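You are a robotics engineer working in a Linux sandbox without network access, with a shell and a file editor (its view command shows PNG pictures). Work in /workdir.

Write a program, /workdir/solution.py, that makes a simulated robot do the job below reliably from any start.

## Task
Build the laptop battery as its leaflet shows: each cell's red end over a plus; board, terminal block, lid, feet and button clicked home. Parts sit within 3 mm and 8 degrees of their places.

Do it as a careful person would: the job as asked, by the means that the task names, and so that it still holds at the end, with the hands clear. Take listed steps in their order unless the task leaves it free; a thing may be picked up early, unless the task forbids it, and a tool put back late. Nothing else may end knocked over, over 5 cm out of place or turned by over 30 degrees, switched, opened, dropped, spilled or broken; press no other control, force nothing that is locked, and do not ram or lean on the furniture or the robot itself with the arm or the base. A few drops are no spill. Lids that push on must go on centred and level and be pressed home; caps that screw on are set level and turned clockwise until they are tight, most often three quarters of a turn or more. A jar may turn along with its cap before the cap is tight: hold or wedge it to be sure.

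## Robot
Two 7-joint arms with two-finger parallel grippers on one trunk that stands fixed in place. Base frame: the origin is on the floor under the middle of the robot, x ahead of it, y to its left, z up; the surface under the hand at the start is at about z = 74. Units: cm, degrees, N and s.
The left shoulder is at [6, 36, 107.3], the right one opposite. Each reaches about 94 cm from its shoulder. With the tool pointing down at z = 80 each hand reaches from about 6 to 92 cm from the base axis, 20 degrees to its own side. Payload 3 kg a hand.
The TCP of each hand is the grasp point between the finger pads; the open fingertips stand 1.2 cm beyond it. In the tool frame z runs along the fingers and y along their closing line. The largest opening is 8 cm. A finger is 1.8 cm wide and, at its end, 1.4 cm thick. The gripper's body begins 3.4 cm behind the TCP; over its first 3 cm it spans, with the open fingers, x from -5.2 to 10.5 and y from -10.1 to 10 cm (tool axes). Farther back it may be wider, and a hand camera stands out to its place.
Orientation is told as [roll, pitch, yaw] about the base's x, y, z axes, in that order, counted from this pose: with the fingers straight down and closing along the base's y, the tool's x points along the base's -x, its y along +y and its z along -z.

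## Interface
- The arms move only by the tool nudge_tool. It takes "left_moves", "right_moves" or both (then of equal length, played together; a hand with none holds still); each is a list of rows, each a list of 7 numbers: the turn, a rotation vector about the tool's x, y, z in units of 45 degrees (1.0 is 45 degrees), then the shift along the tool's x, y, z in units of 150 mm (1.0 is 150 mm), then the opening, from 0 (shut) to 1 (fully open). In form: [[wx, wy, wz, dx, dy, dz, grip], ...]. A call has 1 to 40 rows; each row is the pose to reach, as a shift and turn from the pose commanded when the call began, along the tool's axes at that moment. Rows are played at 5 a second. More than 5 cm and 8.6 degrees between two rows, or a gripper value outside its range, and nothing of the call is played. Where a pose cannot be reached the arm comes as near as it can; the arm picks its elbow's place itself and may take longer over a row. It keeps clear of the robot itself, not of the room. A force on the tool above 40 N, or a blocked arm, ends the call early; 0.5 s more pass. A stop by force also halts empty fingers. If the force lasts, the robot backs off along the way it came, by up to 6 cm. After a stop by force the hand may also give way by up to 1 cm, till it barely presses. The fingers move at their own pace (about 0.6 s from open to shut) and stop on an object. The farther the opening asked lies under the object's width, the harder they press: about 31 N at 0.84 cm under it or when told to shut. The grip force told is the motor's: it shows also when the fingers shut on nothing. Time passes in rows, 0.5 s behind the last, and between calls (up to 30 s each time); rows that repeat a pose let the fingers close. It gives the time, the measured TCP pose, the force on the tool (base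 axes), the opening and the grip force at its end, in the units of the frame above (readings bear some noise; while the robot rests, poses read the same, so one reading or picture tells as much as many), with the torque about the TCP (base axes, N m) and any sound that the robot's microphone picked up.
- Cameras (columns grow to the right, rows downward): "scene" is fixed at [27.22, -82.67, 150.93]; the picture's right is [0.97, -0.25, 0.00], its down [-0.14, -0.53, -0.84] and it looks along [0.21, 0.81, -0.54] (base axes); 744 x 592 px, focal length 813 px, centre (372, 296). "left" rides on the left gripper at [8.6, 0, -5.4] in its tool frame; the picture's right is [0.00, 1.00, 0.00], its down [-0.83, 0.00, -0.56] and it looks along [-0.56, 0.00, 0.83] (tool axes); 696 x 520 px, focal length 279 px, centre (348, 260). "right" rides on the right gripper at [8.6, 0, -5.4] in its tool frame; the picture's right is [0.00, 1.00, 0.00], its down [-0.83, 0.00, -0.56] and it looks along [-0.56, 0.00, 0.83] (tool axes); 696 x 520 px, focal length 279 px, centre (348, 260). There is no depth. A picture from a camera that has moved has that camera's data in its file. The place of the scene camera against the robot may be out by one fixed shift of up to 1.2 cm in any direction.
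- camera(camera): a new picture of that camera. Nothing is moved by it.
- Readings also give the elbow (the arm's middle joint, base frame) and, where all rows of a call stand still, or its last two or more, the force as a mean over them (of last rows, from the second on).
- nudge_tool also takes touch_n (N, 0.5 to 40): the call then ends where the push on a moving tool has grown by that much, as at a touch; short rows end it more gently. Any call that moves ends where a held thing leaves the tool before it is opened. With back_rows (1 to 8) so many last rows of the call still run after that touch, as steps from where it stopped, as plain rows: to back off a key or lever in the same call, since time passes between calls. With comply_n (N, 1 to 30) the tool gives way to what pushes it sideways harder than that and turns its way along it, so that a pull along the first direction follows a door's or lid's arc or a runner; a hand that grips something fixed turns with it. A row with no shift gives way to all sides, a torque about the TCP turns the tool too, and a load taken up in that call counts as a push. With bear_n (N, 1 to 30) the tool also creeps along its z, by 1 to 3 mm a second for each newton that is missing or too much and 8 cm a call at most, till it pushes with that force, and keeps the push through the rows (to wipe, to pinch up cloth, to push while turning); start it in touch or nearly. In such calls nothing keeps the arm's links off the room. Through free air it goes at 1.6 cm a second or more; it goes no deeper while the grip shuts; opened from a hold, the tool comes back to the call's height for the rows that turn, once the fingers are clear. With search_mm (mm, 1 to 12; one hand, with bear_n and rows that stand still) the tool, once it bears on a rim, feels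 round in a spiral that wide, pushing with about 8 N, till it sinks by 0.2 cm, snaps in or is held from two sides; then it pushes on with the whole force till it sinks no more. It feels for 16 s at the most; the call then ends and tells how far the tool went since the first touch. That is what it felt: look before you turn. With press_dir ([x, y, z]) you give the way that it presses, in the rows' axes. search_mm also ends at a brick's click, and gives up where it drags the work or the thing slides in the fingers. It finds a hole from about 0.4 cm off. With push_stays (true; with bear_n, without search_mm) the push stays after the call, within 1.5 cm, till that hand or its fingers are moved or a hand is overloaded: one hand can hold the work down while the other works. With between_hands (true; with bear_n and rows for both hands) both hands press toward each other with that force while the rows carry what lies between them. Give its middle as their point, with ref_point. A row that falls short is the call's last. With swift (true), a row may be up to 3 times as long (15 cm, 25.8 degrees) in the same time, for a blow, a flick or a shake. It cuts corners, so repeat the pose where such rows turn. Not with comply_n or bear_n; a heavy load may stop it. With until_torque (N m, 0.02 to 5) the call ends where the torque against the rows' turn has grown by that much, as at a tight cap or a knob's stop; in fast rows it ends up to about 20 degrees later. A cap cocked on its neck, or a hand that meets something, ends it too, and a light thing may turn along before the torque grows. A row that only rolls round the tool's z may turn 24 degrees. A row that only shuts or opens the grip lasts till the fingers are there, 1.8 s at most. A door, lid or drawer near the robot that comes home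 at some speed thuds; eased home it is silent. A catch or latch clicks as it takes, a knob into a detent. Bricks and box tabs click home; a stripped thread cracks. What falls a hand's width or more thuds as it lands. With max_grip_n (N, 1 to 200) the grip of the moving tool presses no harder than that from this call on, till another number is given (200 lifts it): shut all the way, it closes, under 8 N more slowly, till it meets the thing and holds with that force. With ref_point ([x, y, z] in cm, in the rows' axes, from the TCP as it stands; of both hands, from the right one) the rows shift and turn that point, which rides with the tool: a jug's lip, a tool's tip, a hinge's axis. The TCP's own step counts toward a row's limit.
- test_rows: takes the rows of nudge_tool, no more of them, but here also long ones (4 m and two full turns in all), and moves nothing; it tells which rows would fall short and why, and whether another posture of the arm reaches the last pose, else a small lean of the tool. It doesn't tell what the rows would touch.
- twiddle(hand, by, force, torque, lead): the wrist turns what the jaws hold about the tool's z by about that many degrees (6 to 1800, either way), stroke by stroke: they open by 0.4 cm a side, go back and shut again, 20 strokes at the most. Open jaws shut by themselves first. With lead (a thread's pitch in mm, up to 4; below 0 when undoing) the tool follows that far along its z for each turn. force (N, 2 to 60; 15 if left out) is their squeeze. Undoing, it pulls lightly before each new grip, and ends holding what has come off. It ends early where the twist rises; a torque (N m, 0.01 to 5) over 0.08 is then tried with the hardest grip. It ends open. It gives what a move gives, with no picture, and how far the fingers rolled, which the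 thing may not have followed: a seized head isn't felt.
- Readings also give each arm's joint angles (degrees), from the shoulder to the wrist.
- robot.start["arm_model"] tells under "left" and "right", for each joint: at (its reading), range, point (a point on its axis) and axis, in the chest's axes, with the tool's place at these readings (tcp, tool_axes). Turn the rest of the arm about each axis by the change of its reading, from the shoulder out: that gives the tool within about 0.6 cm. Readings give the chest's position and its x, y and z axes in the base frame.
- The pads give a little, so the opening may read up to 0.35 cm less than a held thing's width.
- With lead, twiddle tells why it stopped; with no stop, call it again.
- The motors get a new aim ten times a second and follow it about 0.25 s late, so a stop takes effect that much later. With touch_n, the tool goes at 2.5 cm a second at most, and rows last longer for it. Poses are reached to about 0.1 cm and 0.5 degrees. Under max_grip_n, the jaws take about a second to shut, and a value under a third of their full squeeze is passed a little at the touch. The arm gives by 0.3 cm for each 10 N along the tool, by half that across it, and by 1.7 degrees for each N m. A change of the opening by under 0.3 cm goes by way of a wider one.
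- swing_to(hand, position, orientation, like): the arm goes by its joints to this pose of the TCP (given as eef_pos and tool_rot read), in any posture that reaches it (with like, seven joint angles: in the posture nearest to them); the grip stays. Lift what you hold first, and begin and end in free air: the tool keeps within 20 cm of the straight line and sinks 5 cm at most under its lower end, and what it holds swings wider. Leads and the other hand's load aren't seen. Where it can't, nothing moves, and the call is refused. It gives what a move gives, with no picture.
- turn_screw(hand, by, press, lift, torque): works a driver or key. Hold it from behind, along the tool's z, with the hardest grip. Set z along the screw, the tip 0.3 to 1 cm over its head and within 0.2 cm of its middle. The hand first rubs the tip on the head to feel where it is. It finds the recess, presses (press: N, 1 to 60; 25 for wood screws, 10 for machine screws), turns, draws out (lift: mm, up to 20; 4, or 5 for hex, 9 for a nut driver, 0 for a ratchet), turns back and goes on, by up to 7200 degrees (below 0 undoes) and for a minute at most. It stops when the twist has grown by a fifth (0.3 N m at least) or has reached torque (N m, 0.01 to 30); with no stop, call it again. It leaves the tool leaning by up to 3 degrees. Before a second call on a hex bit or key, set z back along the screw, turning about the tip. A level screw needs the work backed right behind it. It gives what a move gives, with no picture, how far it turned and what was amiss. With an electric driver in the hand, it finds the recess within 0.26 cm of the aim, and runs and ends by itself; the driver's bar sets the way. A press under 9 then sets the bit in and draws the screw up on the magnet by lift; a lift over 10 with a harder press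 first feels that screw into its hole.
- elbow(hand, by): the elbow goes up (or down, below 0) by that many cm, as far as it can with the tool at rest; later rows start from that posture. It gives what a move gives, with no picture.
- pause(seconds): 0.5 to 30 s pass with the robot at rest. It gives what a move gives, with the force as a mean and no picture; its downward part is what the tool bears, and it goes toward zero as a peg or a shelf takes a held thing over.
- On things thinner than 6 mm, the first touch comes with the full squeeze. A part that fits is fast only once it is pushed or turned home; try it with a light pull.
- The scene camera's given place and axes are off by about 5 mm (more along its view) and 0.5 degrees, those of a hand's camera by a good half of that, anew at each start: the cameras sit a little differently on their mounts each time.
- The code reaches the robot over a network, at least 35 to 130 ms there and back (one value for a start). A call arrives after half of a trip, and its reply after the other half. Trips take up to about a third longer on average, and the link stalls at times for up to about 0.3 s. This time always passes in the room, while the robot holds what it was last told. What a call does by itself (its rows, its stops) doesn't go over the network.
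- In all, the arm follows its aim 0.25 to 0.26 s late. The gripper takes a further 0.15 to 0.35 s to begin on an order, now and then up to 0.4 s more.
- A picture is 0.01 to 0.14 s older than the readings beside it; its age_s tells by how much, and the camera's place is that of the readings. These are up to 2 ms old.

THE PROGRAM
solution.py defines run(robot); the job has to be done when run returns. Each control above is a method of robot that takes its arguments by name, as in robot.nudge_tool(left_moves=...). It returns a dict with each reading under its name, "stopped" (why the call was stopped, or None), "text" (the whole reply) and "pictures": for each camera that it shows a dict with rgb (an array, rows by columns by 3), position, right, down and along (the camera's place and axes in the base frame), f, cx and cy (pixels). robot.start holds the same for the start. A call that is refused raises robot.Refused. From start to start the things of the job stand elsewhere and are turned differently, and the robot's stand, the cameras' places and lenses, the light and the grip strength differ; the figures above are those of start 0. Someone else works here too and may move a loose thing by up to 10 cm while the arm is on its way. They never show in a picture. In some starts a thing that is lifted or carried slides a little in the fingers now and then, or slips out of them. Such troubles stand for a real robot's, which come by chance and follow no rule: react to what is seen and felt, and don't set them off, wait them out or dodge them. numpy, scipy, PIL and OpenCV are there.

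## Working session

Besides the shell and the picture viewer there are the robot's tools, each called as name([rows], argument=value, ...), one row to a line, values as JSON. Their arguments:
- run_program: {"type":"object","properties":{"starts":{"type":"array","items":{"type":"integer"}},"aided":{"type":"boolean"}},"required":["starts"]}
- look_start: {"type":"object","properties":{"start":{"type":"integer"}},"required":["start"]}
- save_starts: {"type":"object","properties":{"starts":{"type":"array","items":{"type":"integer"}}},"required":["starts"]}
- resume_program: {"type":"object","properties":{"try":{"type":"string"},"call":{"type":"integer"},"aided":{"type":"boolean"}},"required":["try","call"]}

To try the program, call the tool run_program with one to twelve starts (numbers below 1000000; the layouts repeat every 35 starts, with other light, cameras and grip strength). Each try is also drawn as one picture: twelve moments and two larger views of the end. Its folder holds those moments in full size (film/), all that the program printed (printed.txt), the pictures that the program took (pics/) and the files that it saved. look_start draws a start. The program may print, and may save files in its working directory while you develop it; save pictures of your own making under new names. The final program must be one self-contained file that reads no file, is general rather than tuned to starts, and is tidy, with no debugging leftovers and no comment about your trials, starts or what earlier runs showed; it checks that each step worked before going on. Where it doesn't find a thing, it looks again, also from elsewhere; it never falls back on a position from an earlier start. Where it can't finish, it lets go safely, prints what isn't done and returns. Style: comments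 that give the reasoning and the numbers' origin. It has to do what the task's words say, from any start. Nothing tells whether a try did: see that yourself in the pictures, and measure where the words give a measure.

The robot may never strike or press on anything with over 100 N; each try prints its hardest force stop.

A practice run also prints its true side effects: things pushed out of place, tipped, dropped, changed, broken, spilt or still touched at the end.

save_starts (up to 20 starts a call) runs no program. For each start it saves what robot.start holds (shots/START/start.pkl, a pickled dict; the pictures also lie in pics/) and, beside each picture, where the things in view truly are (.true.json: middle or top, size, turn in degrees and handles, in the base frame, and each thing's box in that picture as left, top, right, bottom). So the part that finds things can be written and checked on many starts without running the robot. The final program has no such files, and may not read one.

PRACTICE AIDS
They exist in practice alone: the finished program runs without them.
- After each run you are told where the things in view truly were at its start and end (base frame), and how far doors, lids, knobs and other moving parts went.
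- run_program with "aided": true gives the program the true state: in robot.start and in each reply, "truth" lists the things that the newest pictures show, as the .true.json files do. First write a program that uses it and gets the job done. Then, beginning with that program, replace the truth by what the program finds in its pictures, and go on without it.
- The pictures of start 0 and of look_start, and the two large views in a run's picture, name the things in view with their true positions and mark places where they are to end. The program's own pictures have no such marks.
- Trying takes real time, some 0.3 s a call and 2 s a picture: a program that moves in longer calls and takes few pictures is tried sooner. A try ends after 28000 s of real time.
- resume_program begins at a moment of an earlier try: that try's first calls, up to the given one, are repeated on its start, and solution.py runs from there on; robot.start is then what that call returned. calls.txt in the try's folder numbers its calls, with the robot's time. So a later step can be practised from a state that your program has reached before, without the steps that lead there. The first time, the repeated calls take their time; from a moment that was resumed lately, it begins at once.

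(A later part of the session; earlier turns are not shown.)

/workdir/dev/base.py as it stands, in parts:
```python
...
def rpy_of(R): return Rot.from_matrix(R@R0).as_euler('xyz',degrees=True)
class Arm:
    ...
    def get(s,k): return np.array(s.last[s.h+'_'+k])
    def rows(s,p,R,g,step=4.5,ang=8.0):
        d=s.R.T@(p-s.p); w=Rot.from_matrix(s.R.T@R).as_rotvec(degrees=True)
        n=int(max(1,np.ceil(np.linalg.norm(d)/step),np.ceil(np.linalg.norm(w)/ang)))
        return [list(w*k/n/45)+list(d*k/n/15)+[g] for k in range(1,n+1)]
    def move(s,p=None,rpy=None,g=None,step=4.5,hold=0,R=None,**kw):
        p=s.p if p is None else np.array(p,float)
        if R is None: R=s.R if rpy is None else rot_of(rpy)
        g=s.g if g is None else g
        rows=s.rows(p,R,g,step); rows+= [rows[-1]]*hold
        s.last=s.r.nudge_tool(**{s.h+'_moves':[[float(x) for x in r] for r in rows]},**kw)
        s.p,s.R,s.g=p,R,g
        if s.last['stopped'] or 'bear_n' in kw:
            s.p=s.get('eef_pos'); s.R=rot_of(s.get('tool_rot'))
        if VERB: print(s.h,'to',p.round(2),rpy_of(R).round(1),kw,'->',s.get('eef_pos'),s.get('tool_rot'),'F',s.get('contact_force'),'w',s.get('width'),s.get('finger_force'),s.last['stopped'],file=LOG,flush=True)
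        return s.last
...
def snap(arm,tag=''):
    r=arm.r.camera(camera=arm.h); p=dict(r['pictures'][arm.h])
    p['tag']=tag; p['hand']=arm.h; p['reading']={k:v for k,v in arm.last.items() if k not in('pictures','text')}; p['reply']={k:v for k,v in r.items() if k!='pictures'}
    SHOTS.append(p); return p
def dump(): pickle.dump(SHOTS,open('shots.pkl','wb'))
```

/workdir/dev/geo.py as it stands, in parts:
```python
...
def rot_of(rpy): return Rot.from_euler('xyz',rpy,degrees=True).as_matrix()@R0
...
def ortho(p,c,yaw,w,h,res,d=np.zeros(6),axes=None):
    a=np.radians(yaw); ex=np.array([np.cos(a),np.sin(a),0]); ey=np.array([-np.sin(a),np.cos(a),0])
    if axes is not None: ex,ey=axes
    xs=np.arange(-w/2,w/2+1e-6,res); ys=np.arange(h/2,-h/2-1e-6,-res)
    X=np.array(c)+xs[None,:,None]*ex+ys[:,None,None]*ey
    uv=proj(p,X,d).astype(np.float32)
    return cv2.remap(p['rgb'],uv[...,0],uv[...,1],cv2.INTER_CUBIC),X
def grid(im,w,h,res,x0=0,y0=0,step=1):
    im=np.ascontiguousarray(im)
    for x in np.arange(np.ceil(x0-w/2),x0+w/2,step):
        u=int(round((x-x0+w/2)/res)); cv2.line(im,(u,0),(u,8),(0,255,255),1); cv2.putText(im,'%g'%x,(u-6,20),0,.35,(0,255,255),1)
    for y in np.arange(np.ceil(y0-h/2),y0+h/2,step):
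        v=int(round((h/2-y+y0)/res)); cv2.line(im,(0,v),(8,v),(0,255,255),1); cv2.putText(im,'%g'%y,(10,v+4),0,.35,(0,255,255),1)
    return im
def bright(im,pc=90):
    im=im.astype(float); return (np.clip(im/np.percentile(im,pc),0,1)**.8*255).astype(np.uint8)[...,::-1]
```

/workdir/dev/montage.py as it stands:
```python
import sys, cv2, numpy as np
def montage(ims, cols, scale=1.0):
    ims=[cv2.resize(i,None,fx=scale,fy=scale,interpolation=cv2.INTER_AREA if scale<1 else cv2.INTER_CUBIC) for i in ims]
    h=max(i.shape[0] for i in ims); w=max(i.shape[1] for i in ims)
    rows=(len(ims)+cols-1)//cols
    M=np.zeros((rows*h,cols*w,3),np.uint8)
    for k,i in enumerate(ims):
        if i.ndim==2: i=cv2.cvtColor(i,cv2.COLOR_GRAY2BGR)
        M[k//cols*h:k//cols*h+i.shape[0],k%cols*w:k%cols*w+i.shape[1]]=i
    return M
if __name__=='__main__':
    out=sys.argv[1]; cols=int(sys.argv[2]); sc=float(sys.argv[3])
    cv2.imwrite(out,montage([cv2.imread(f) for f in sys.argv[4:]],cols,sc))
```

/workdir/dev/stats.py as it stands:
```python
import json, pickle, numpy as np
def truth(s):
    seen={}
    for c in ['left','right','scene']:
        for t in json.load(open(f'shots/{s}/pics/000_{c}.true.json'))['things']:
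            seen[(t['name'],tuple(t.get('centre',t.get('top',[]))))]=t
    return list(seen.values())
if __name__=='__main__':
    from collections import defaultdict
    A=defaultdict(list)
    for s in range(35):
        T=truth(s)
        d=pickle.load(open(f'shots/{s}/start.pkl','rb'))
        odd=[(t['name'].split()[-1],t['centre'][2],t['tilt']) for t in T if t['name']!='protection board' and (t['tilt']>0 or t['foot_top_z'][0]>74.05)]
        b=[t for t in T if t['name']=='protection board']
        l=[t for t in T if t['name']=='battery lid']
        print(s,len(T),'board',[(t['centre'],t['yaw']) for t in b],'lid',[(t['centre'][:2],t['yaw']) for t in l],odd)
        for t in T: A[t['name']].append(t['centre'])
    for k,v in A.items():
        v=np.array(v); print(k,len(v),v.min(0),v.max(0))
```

View /workdir/out/a.png

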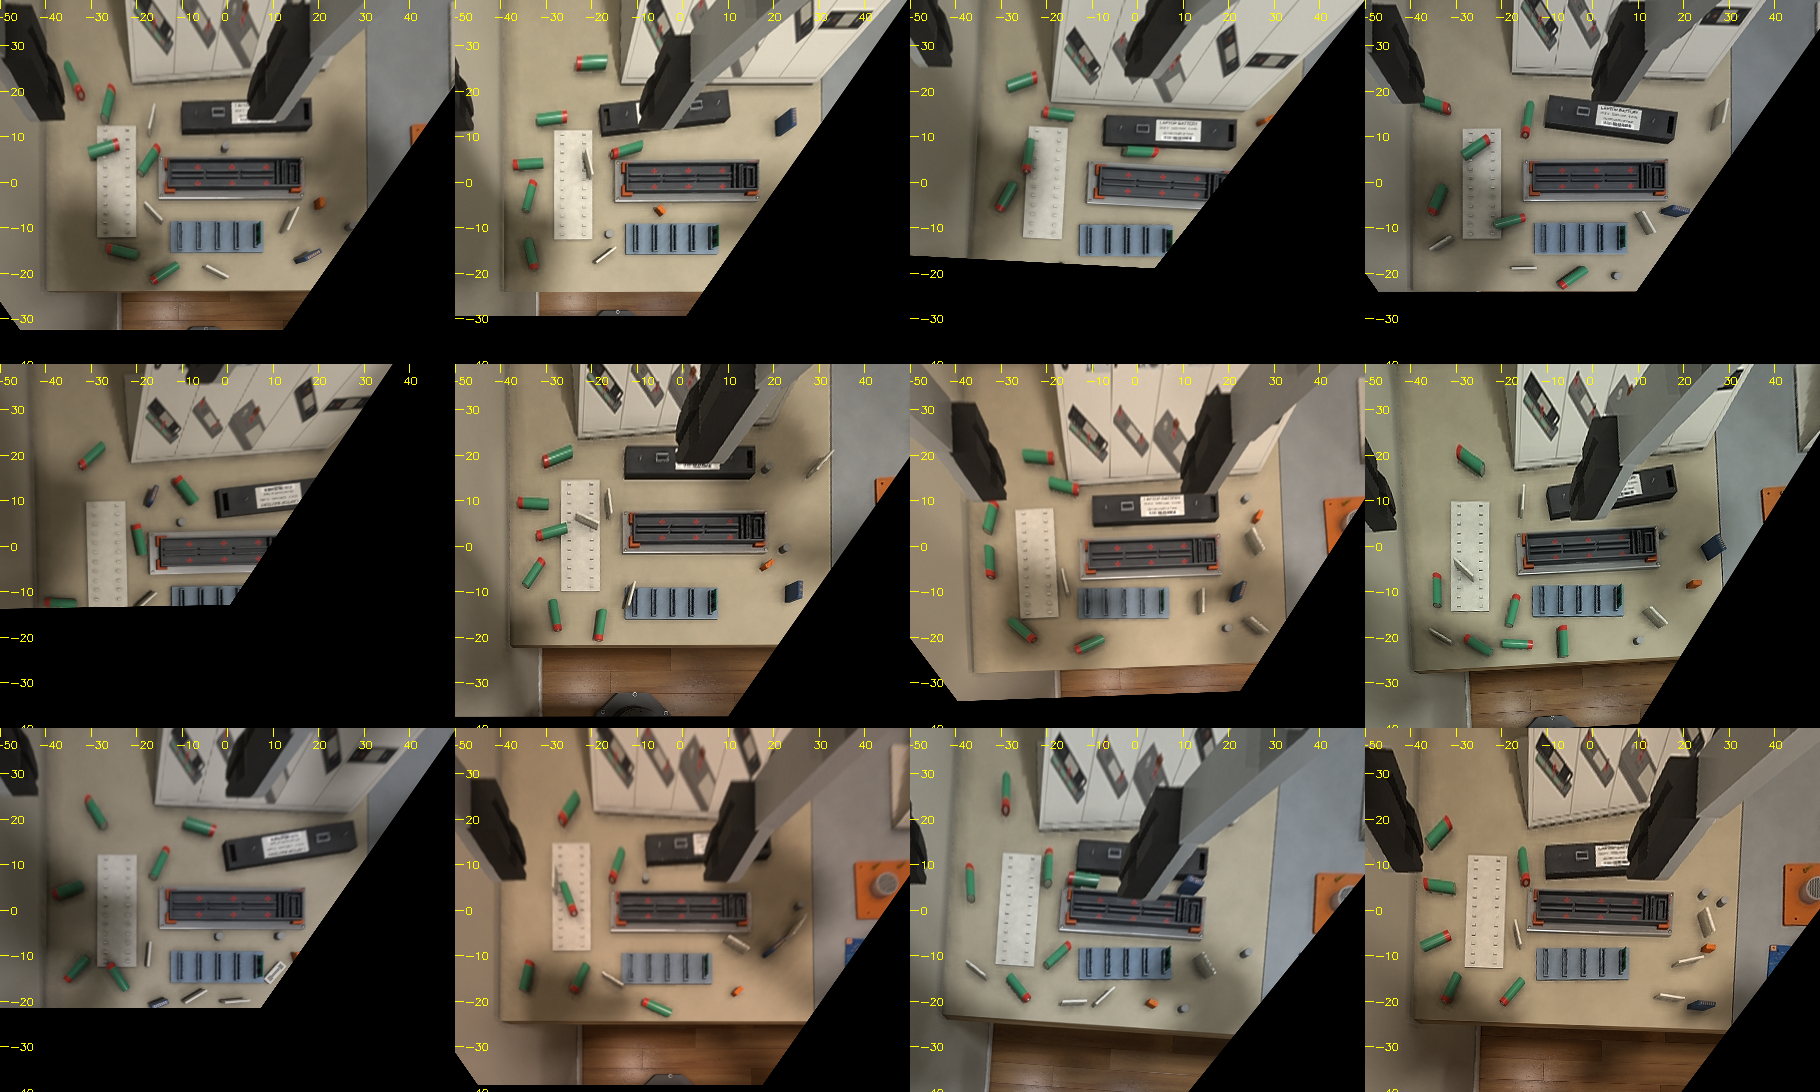

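save_starts(starts=[35,36,70,1000])

```text
shots/35: start.pkl, pics/000_scene.true.json, pics/000_right.true.json, pics/000_left.true.json
shots/36: start.pkl, pics/000_scene.true.json, pics/000_right.true.json, pics/000_left.true.json
shots/70: start.pkl, pics/000_scene.true.json, pics/000_right.true.json, pics/000_left.true.json
shots/1000: start.pkl, pics/000_scene.true.json, pics/000_right.true.json, pics/000_left.true.json
```

```bash
cd /workdir && cat > /tmp/a.py <<'E'
import sys; sys.path.insert(0,'dev')
from geo import *
from stats import truth
for s in (0,35,70,1,36,20,1000):
    T=truth(s); d=pickle.load(open(f'shots/{s}/start.pkl','rb'))
    print(s,d['left_eef_pos'],d['right_eef_pos'],d['pictures']['scene']['position'],[t['centre'][:2] for t in sorted(T,key=lambda t:(t['name'],t['centre']))][::3])
E
python3 /tmp/a.py
python3 - <<'E'
s=open('/workdir/dev/base.py').read()
s=s.replace("""        d=s.R.T@(p-s.p); w=Rot.from_matrix(s.R.T@R).as_rotvec(degrees=True)""","""        d=s.R.T@(p-s.p); w=Rot.from_matrix(s.R.T@R).as_rotvec(degrees=True)""")
s=s.replace("if s.last['stopped'] or 'bear_n' in kw:","if s.last['stopped'] or 'bear_n' in kw or 'commanded pose' in s.last['text'] or np.linalg.norm(s.get('eef_pos')-p)>1.2 or np.linalg.norm(rot_of(s.get('tool_rot'))-R)>.05:")
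s=s.replace("s.last['stopped'],file=LOG","s.last['stopped'],{k:v for k,v in s.last.items() if not k.startswith(('left','right','chest')) and k not in ('stopped','text','truth','pictures')},file=LOG")
open('/workdir/dev/base.py','w').write(s)
E
cat dev/base.py > solution.py; cat >> solution.py <<'E'
def run(robot):
    L=Arm(robot,'left'); Rr=Arm(robot,'right')
    Rr.move([55,-18,96],[0,-45,90])
    L.move([55,5,88],[0,0,-90]); snap(Rr,'open')
    L.move(g=.25); snap(Rr,'part')
    L.move([55,-10,84]); snap(Rr,'part'); snap(L,'own')
    L.move(g=0); snap(Rr,'shut'); snap(L,'own')
    L.move([55,5,88]);L.move([55,5,88],[0,0,0]); snap(Rr,'side')
    L.move([55,-6,84],[0,0,0]); snap(Rr,'side')
    L.move([55,20,84],[0,0,0]); snap(Rr,'side')
    for k in range(4):
        r=robot.pause(seconds=.5); print(r['time_s'],r['left_eef_pos'],r['left_tool_rot'],robot.camera(camera='left')['pictures']['left']['position'],file=LOG)
    for p in ([55.05,20,84],[55.1,20,84],[55.15,20,84],[55.2,20,84],[55.15,20,84],[55.1,20,84],[55.05,20,84],[55,20,84],[55,20.1,84],[55,20.2,84],[55,20.1,84],[55,20,84],[55,20,83],[55,20,82],[55,20,81],[55,20,82]):
        L.move(p,step=.4)
    r=robot.test_rows(left_moves=[[0,0,0,-1,0,0,1],[0,0,0,-2,0,0,1],[0,0,0,-2.1,0,0,1],[0,0,0,-2.3,0,0,1]]); r.pop('truth',0); print(r,file=LOG)
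    r=robot.test_rows(left_moves=[[0,0,0,1,1,0,1],[0,0,0,1.6,1,0,1],[0,0,0,1.8,1,0.4,1],[0,0,0,2.3,1,0,1]]); r.pop('truth',0); print(r,file=LOG)
    dump()
E
```

```text
0 [44.73, 37.26, 99.93] [56.52, -2.74, 103.96] [ 27.22 -82.67 150.93] [[43.3, 34.8], [69.2, 47.3], [53.2, -5.2], [43.4, 24.0], [75.4, 37.3], [46.6, 4.9]]
35 [41.54, 47.05, 101.23] [40.91, -3.33, 106.07] [ 47.98 -53.25 136.96] [[43.3, 34.8], [69.2, 47.3], [53.2, -5.2], [43.4, 24.0], [75.4, 37.4], [46.6, 5.0]]
70 [45.91, 49.06, 99.32] [48.41, -3.41, 107.95] [ 22.29 -76.38 159.16] [[43.3, 34.8], [69.2, 47.3], [53.2, -5.2], [43.4, 24.0], [75.4, 37.4], [46.6, 5.0]]
1 [42.78, 44.23, 100.41] [40.91, -3.8, 106.17] [ 40.79 -49.99 132.14] [[42.7, 49.2], [65.1, 28.6], [47.2, 32.3], [41.4, 2.4], [61.6, 36.9], [70.3, -4.7]]
36 [44.52, 38.16, 105.61] [61.62, -1.87, 101.86] [  7.88 -75.63 137.56] [[42.7, 49.2], [65.1, 28.6], [47.2, 32.3], [41.4, 2.4], [61.6, 36.9], [70.3, -4.7]]
20 [40.35, 36.85, 100.33] [65.05, -0.51, 105.35] [ 26.87   4.19 172.37] [[38.4, 26.4], [58.3, 49.8], [37.8, 13.0], [42.3, 30.6], [77.5, 26.8], [39.0, 0.3]]
1000 [36.87, 42.13, 103.8] [68.68, -1.98, 101.41] [ 34.65  13.15 175.29] [[38.4, 26.4], [58.3, 49.8], [37.8, 13.0], [42.3, 30.6], [77.5, 26.8], [39.0, 0.3]]
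```

run_program(starts=[0], aided=true)

```text
start 0: the program ran to its end; ended at 39 s after 44 calls; force stops 0; side effects: none; picture: runs/007_start0/film.png
truly, at the start (base frame, cm): battery cell middle [47.9, 43.6, 74.9], turned 77.0 degrees; battery cell middle [79.1, 46.6, 74.9], turned -14.0 degrees; battery cell middle [67.1, 38.0, 74.9], turned -34.0 degrees; battery cell middle [43.3, 34.8, 74.9], turned 123.0 degrees; battery cell middle [84.0, 53.7, 74.9], turned -155.0 degrees; battery cell middle [69.2, 47.3, 75.3], turned -73.0 degrees; contact plate middle [55.9, 37.1, 74.9], turned -46.0 degrees; contact plate middle [75.4, 37.3, 74.9], turned -103.0 degrees; contact plate middle [43.4, 24.0, 74.9], turned 152.0 degrees; contact plate middle [54.3, 8.5, 74.9], turned -115.0 degrees; protection board middle [51.2, 15.5, 75.4], turned -90.0 degrees; terminal block middle [46.6, 4.9, 75.2], turned -151.0 degrees; battery lid middle [76.7, 17.4, 74.9], turned -89.0 degrees; battery foot middle [70.4, 21.7, 74.5], turned -115.0 degrees; battery foot middle [53.2, -5.2, 74.5], turned 62.0 degrees; release button middle [58.1, 1.8, 74.6], turned -174.0 degrees
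truly, at the end (base frame, cm): battery cell middle [47.9, 43.6, 74.9], turned 77.0 degrees; battery cell middle [79.1, 46.6, 74.9], turned -14.0 degrees; battery cell middle [67.1, 38.0, 74.9], turned -34.0 degrees; battery cell middle [43.3, 34.8, 74.9], turned 123.0 degrees; battery cell middle [84.0, 53.7, 74.9], turned -155.0 degrees; battery cell middle [69.2, 47.3, 75.3], turned -73.0 degrees; contact plate middle [55.9, 37.1, 74.9], turned -46.0 degrees; contact plate middle [75.4, 37.3, 74.9], turned -103.0 degrees; contact plate middle [43.4, 24.0, 74.9], turned 152.0 degrees; contact plate middle [54.3, 8.5, 74.9], turned -115.0 degrees; protection board middle [51.2, 15.5, 75.4], turned -90.0 degrees; terminal block middle [46.6, 4.9, 75.2], turned -151.0 degrees; battery lid middle [76.7, 17.4, 74.9], turned -89.0 degrees; battery foot middle [70.4, 21.7, 74.5], turned -115.0 degrees; battery foot middle [53.2, -5.2, 74.5], turned 62.0 degrees; release button middle [58.1, 1.8, 74.6], turned -174.0 degrees
```

```bash
cd /workdir && sed 's/ F \[.*None//' runs/007_start0/log.txt | cut -c1-900 | tail -23; P=runs/007_start0/pics; ls $P | grep right.png; cat > /tmp/a.py <<'E'
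import sys; sys.path.insert(0,'dev')
from geo import *
S=pickle.load(open('runs/007_start0/shots.pkl','rb'))
cv2.imwrite('out/a.png',montage([S[k]['rgb'][::-1,::-1,::-1] for k in (0,2,3,4,6,8)],3,.9))
E
python3 /tmp/a.py
```

```text
left to [55. 20. 84.] [0. 0. 0.] {} -> [55.02 19.91 83.9 ] [ 0.  -0.1  0.2] {'time_s': 19.3}
20.4 [55.01, 19.88, 83.9] [0.0, -0.1, 0.2] [46.43 19.79 89.32]
21.6 [55.01, 19.88, 83.9] [0.0, -0.1, 0.2] [46.43 19.79 89.33]
22.7 [55.01, 19.88, 83.9] [0.0, -0.1, 0.2] [46.43 19.79 89.33]
23.8 [55.01, 19.88, 83.9] [0.0, -0.1, 0.2] [46.43 19.79 89.33]
left to [55.05 20.   84.  ] [0. 0. 0.] {} -> [55.05 19.96 83.89] [ 0.  -0.1  0.2] {'time_s': 25.4}
left to [55.1 20.  84. ] [0. 0. 0.] {} -> [55.05 19.96 83.89] [ 0.  -0.1  0.2] {'time_s': 26.2}
left to [55.15 20.   84.  ] [0. 0. 0.] {} -> [55.14 19.94 83.99] [ 0.  -0.1  0.2] {'time_s': 26.9}
left to [55.2 20.  84. ] [0. 0. 0.] {} -> [55.13 19.95 83.98] [ 0.  -0.1  0.2] {'time_s': 27.7}
left to [55.15 20.   84.  ] [0. 0. 0.] {} -> [55.13 19.95 83.98] [ 0.  -0.1  0.2] {'time_s': 28.5}
left to [55.1 20.  84. ] [0. 0. 0.] {} -> [55.13 19.95 83.98] [ 0.  -0.1  0.2] {'time_s': 29.2}
left to [55.05 20.   84.  ] [0. 0. 0.] {} -> [55.04 19.97 83.99] [ 0.  -0.2  0.2] {'time_s': 30.0}
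left to [55. 20. 84.] [0. 0. 0.] {} -> [55.05 19.97 83.99] [ 0.  -0.1  0.2] {'time_s': 30.8}
left to [55.  20.1 84. ] [0. 0. 0.] {} -> [54.97 20.11 84.01] [ 0.  -0.2  0.2] {'time_s': 31.5}
left to [55.  20.2 84. ] [0. 0. 0.] {} -> [54.98 20.19 84.  ] [ 0.  -0.1  0.2] {'time_s': 32.3}
left to [55.  20.1 84. ] [0. 0. 0.] {} -> [54.96 20.12 84.02] [ 0.  -0.2  0.2] {'time_s': 33.1}
left to [55. 20. 84.] [0. 0. 0.] {} -> [54.93 20.   84.  ] [ 0.  -0.1  0.2] {'time_s': 33.8}
left to [55. 20. 83.] [0. 0. 0.] {} -> [54.94 20.   83.03] [ 0.  -0.2  0.2] {'time_s': 35.0}
left to [55. 20. 82.] [0. 0. 0.] {} -> [55.01 19.99 82.01] [ 0.  -0.2  0.2] {'time_s': 36.1}
left to [55. 20. 81.] [0. 0. 0.] {} -> [54.98 20.   80.94] [ 0.  -0.2  0.2] {'time_s': 37.3}
left to [55. 20. 82.] [0. 0. 0.] {} -> [55.05 19.97 82.  ] [ 0.  -0.2  0.2] {'time_s': 38.5}
{'stopped': None, 'text': 'left hand would fall short: row 3, 4 (row 3: the arm is stretched; short by 1.5 cm and 0.0 degrees; no clear posture reaches the last pose from here)', 'left hand would fall short': 'row 3, 4 (row 3: the arm is stretched; short by 1.5 cm and 0.0 degrees; no clear posture reaches the last pose from here)', 'pictures': {}}
{'stopped': None, 'text': "left hand would fall short: row 4 (row 4: the arm would meet the robot's body; short by 8.0 cm and 0.0 degrees; no clear posture reaches the last pose from here; it does with the tool turned by [-21.0, 21.0, 0.0] degrees about the base axes)", 'left hand would fall short': "row 4 (row 4: the arm would meet the robot's body; short by 8.0 cm and 0.0 degrees; no clear posture reaches the last pose from here; it does with the tool turned by [-21.0, 21.0, 0.0] degrees about the base axes)", 'pictures': {}}
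000_right.png
004_right.png
006_right.png
008_right.png
011_right.png
016_right.png
018_right.png
021_right.png
```

View /workdir/out/a.png

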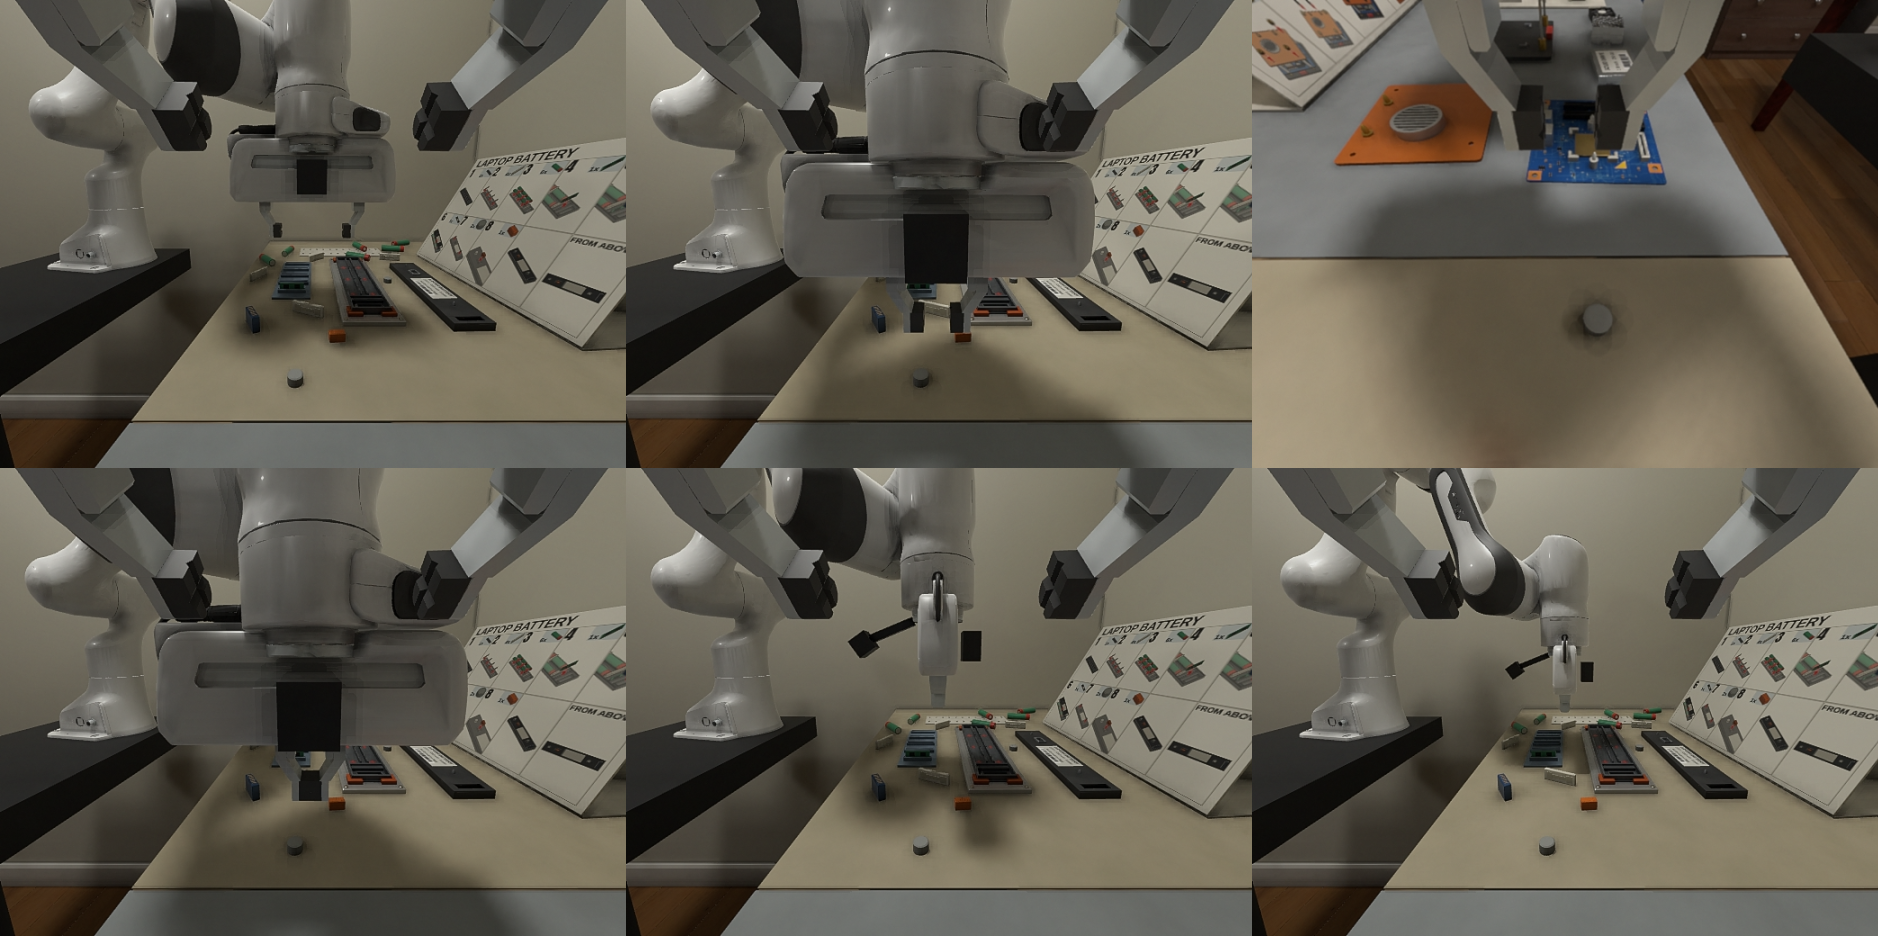

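```bash
cd /workdir && cat > /tmp/a.py <<'E'
import sys; sys.path.insert(0,'dev')
from geo import *
S=pickle.load(open('runs/007_start0/shots.pkl','rb'))
ax=(np.array([1.,0,0]),np.array([0,0,1.]))
def o(k,c,z0,w,h,res,dy=0): return grid(bright(ortho(S[k],np.array(c)+[0,dy,z0],0,w,h,res,axes=ax)[0],97),w,h,res,0,z0,1 if w<12 else 2)
cv2.imwrite('out/a.png',montage([o(2,[55,-10,84],1.5,9,8,.016,-.9),o(8,[55,20,84],14,32,32,.06),o(0,[55,5,88],12,32,30,.06)],3))
E
python3 /tmp/a.py
```

```text
(no output)
```

View /workdir/out/a.png

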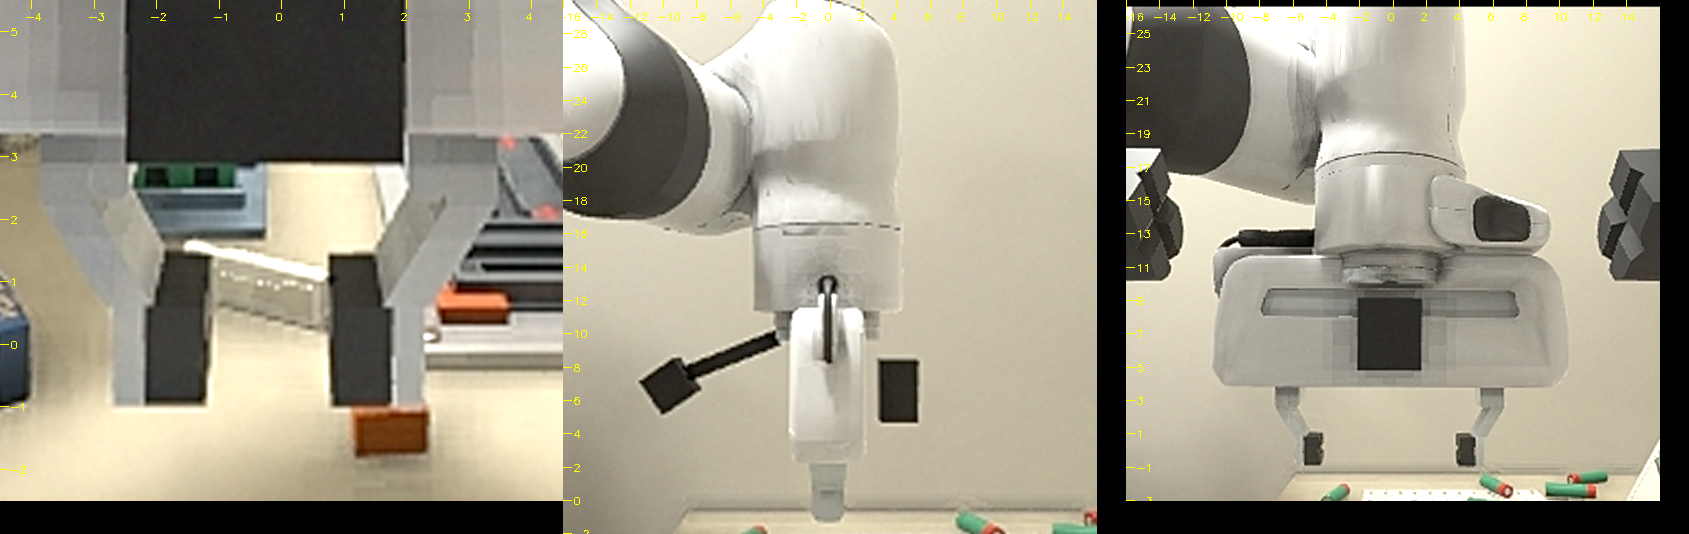

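```bash
cd /workdir && cat >> dev/base.py <<'E'
def note(*a): print(*a,file=LOG,flush=True)
def wrap(a): return (a+180)%360-180
C=np.array([63.756,20.48,0])
def T(u,v,z): return C+[v,-u,z]
def pick(L,p,yaw,w,z,N=30,pitch=0):
    rpy=rpy_of(Rot.from_euler('y',pitch,degrees=True).as_matrix()@rot_of([0,0,yaw]))
    y0=L.get('tool_rot')[2]
    if abs(y0-yaw)>170: L.move(None,[0,0,(y0+yaw)/2])
    L.move([p[0],p[1],80.5],rpy,g=min(1,(w+1.2)/8)); snap(L,'pre')
    L.move([p[0],p[1],z],step=1)
    L.move(g=0,hold=2,max_grip_n=N)
    L.move([p[0],p[1],81],step=1.5); snap(L,'held')
def place(L,p,yaw,bear,dw=.6,search=None):
    y0=L.get('tool_rot')[2]
    if abs(y0-yaw)>170: L.move(None,[0,0,(y0+yaw)/2])
    L.move([p[0],p[1],max(81,p[2]+2)],[0,0,yaw])
    L.move(p+[0,0,1.2],step=1); snap(L,'over')
    L.move(p-[0,0,.2],step=.15,touch_n=4)
    if bear:
        r=L.move(hold=8,bear_n=bear,**({'search_mm':search} if search else {}))
        note([l for l in r['text'].split('\n') if not l.startswith(('left_','right_','chest'))])
    snap(L,'in')
    L.move(g=(L.get('width')+dw)/8,hold=1)
    L.move([p[0],p[1],82],step=1.5); s=snap(L,'after')
    note([(t['name'],t['centre'],t['yaw'],t['tilt']) for t in s['reply']['truth'] if np.hypot(*(np.array(t['centre'])-p)[:2])<1.5])
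E
cat dev/base.py > solution.py; cat >> solution.py <<'E'
def run(robot):
  try:
    L=Arm(robot,'left'); Rr=Arm(robot,'right')
    Rr.move([45,-30,104])
    tr=robot.start['truth']; get=lambda n:[t for t in tr if t['name'].endswith(n)]
    near=lambda a,b=0:(a-b+90)%180-90+b
    for t,u in zip(get('plate'),(-13,-5.8,1.4,8.6)):
        note('PLATE',u)
        if u<0:
            pick(L,t['centre'],near(t['yaw']+90),.5,76.25); place(L,T(u,0,77.35),0,8)
        else:
            pick(L,t['centre'],near(t['yaw']),5.2,76.25); place(L,T(u,0,77.35),-90,8)
    for t,(u,v) in zip(get('cell'),[(u,v) for u in (-9.4,-2.2,5) for v in(1.7,-1.7)]):
        note('CELL',u,v)
        y=near(t['yaw'],-15); same=abs(wrap(y-t['yaw']))<90
        pick(L,t['centre'],y,1.8,t['centre'][2]+.85); place(L,T(u,v,76.85),-90 if same else 90,0,.45)
    t=get('board')[0]; note('BOARD'); pick(L,t['centre'],-90,4.4,76.75); place(L,T(10.37,0,77.35),-90,20)
    t=get('block')[0]; note('BLOCK'); pick(L,t['centre'],near(t['yaw']),3.6,76.35); place(L,T(12.4,0,77.45),-90,20)
    t=get('lid')[0]; note('LID'); pick(L,[76.734,17.333],-88.65,5.8,75.45); place(L,T(0,0,77.35),-90,25)
    for t,u in zip(get('foot'),(-10.8,8.4)):
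        note('FOOT'); pick(L,t['centre'],0,1.6,75.45); place(L,T(u,0,78.65),0,20)
    t=get('button')[0]; note('BUTTON'); pick(L,t['centre'],near(t['yaw']),1,75.7); place(L,T(-6.2,0,78.9),-90,20)
    L.move([60,20,92],[0,0,0]); snap(L,'end')
  finally: dump()
E
```

```text
(no output)
```

run_program(starts=[0], aided=true)

```text
start 0: the program ran to its end; ended at 292 s after 238 calls; force stops 6, the hardest at 40 N; side effects: none; picture: runs/008_start0/film.png
truly, at the start (base frame, cm): battery cell middle [47.9, 43.6, 74.9], turned 77.0 degrees; battery cell middle [79.1, 46.6, 74.9], turned -14.0 degrees; battery cell middle [67.1, 38.0, 74.9], turned -34.0 degrees; battery cell middle [43.3, 34.8, 74.9], turned 123.0 degrees; battery cell middle [84.0, 53.7, 74.9], turned -155.0 degrees; battery cell middle [69.2, 47.3, 75.3], turned -73.0 degrees; contact plate middle [55.9, 37.1, 74.9], turned -46.0 degrees; contact plate middle [75.4, 37.3, 74.9], turned -103.0 degrees; contact plate middle [43.4, 24.0, 74.9], turned 152.0 degrees; contact plate middle [54.3, 8.5, 74.9], turned -115.0 degrees; protection board middle [51.2, 15.5, 75.4], turned -90.0 degrees; terminal block middle [46.6, 4.9, 75.2], turned -151.0 degrees; battery lid middle [76.7, 17.4, 74.9], turned -89.0 degrees; battery foot middle [70.4, 21.7, 74.5], turned -115.0 degrees; battery foot middle [53.2, -5.2, 74.5], turned 62.0 degrees; release button middle [58.1, 1.8, 74.6], turned -174.0 degrees
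truly, at the end (base frame, cm): battery cell middle [84.0, 53.7, 74.9], turned -155.0 degrees; terminal block middle [63.7, 8.1, 76.4], turned 90.0 degrees; battery lid middle [63.7, 20.4, 76.9], turned -90.0 degrees; battery foot middle [70.5, 21.7, 74.5], turned -114.0 degrees; battery foot middle [63.8, 12.0, 77.9], turned 57.0 degrees; release button middle [58.1, 1.9, 74.6], turned -174.0 degrees; battery shell middle [63.7, 20.4, 75.4], turned -90.0 degrees; slotted stand middle [51.2, 23.5, 74.6], turned -90.0 degrees; cell rest middle [63.2, 45.0, 74.3], turned -90.0 degrees; small drive middle [48.5, -37.7, 74.5], turned -86.0 degrees; computer board middle [52.2, -23.0, 74.8], turned -92.0 degrees; battery leaflet middle [95.3, 21.2, 87.3], turned -86.0 degrees; computer base middle [63.2, -46.5, 77.7], turned -90.0 degrees; top plate middle [69.2, -26.0, 74.6], turned -88.0 degrees
```

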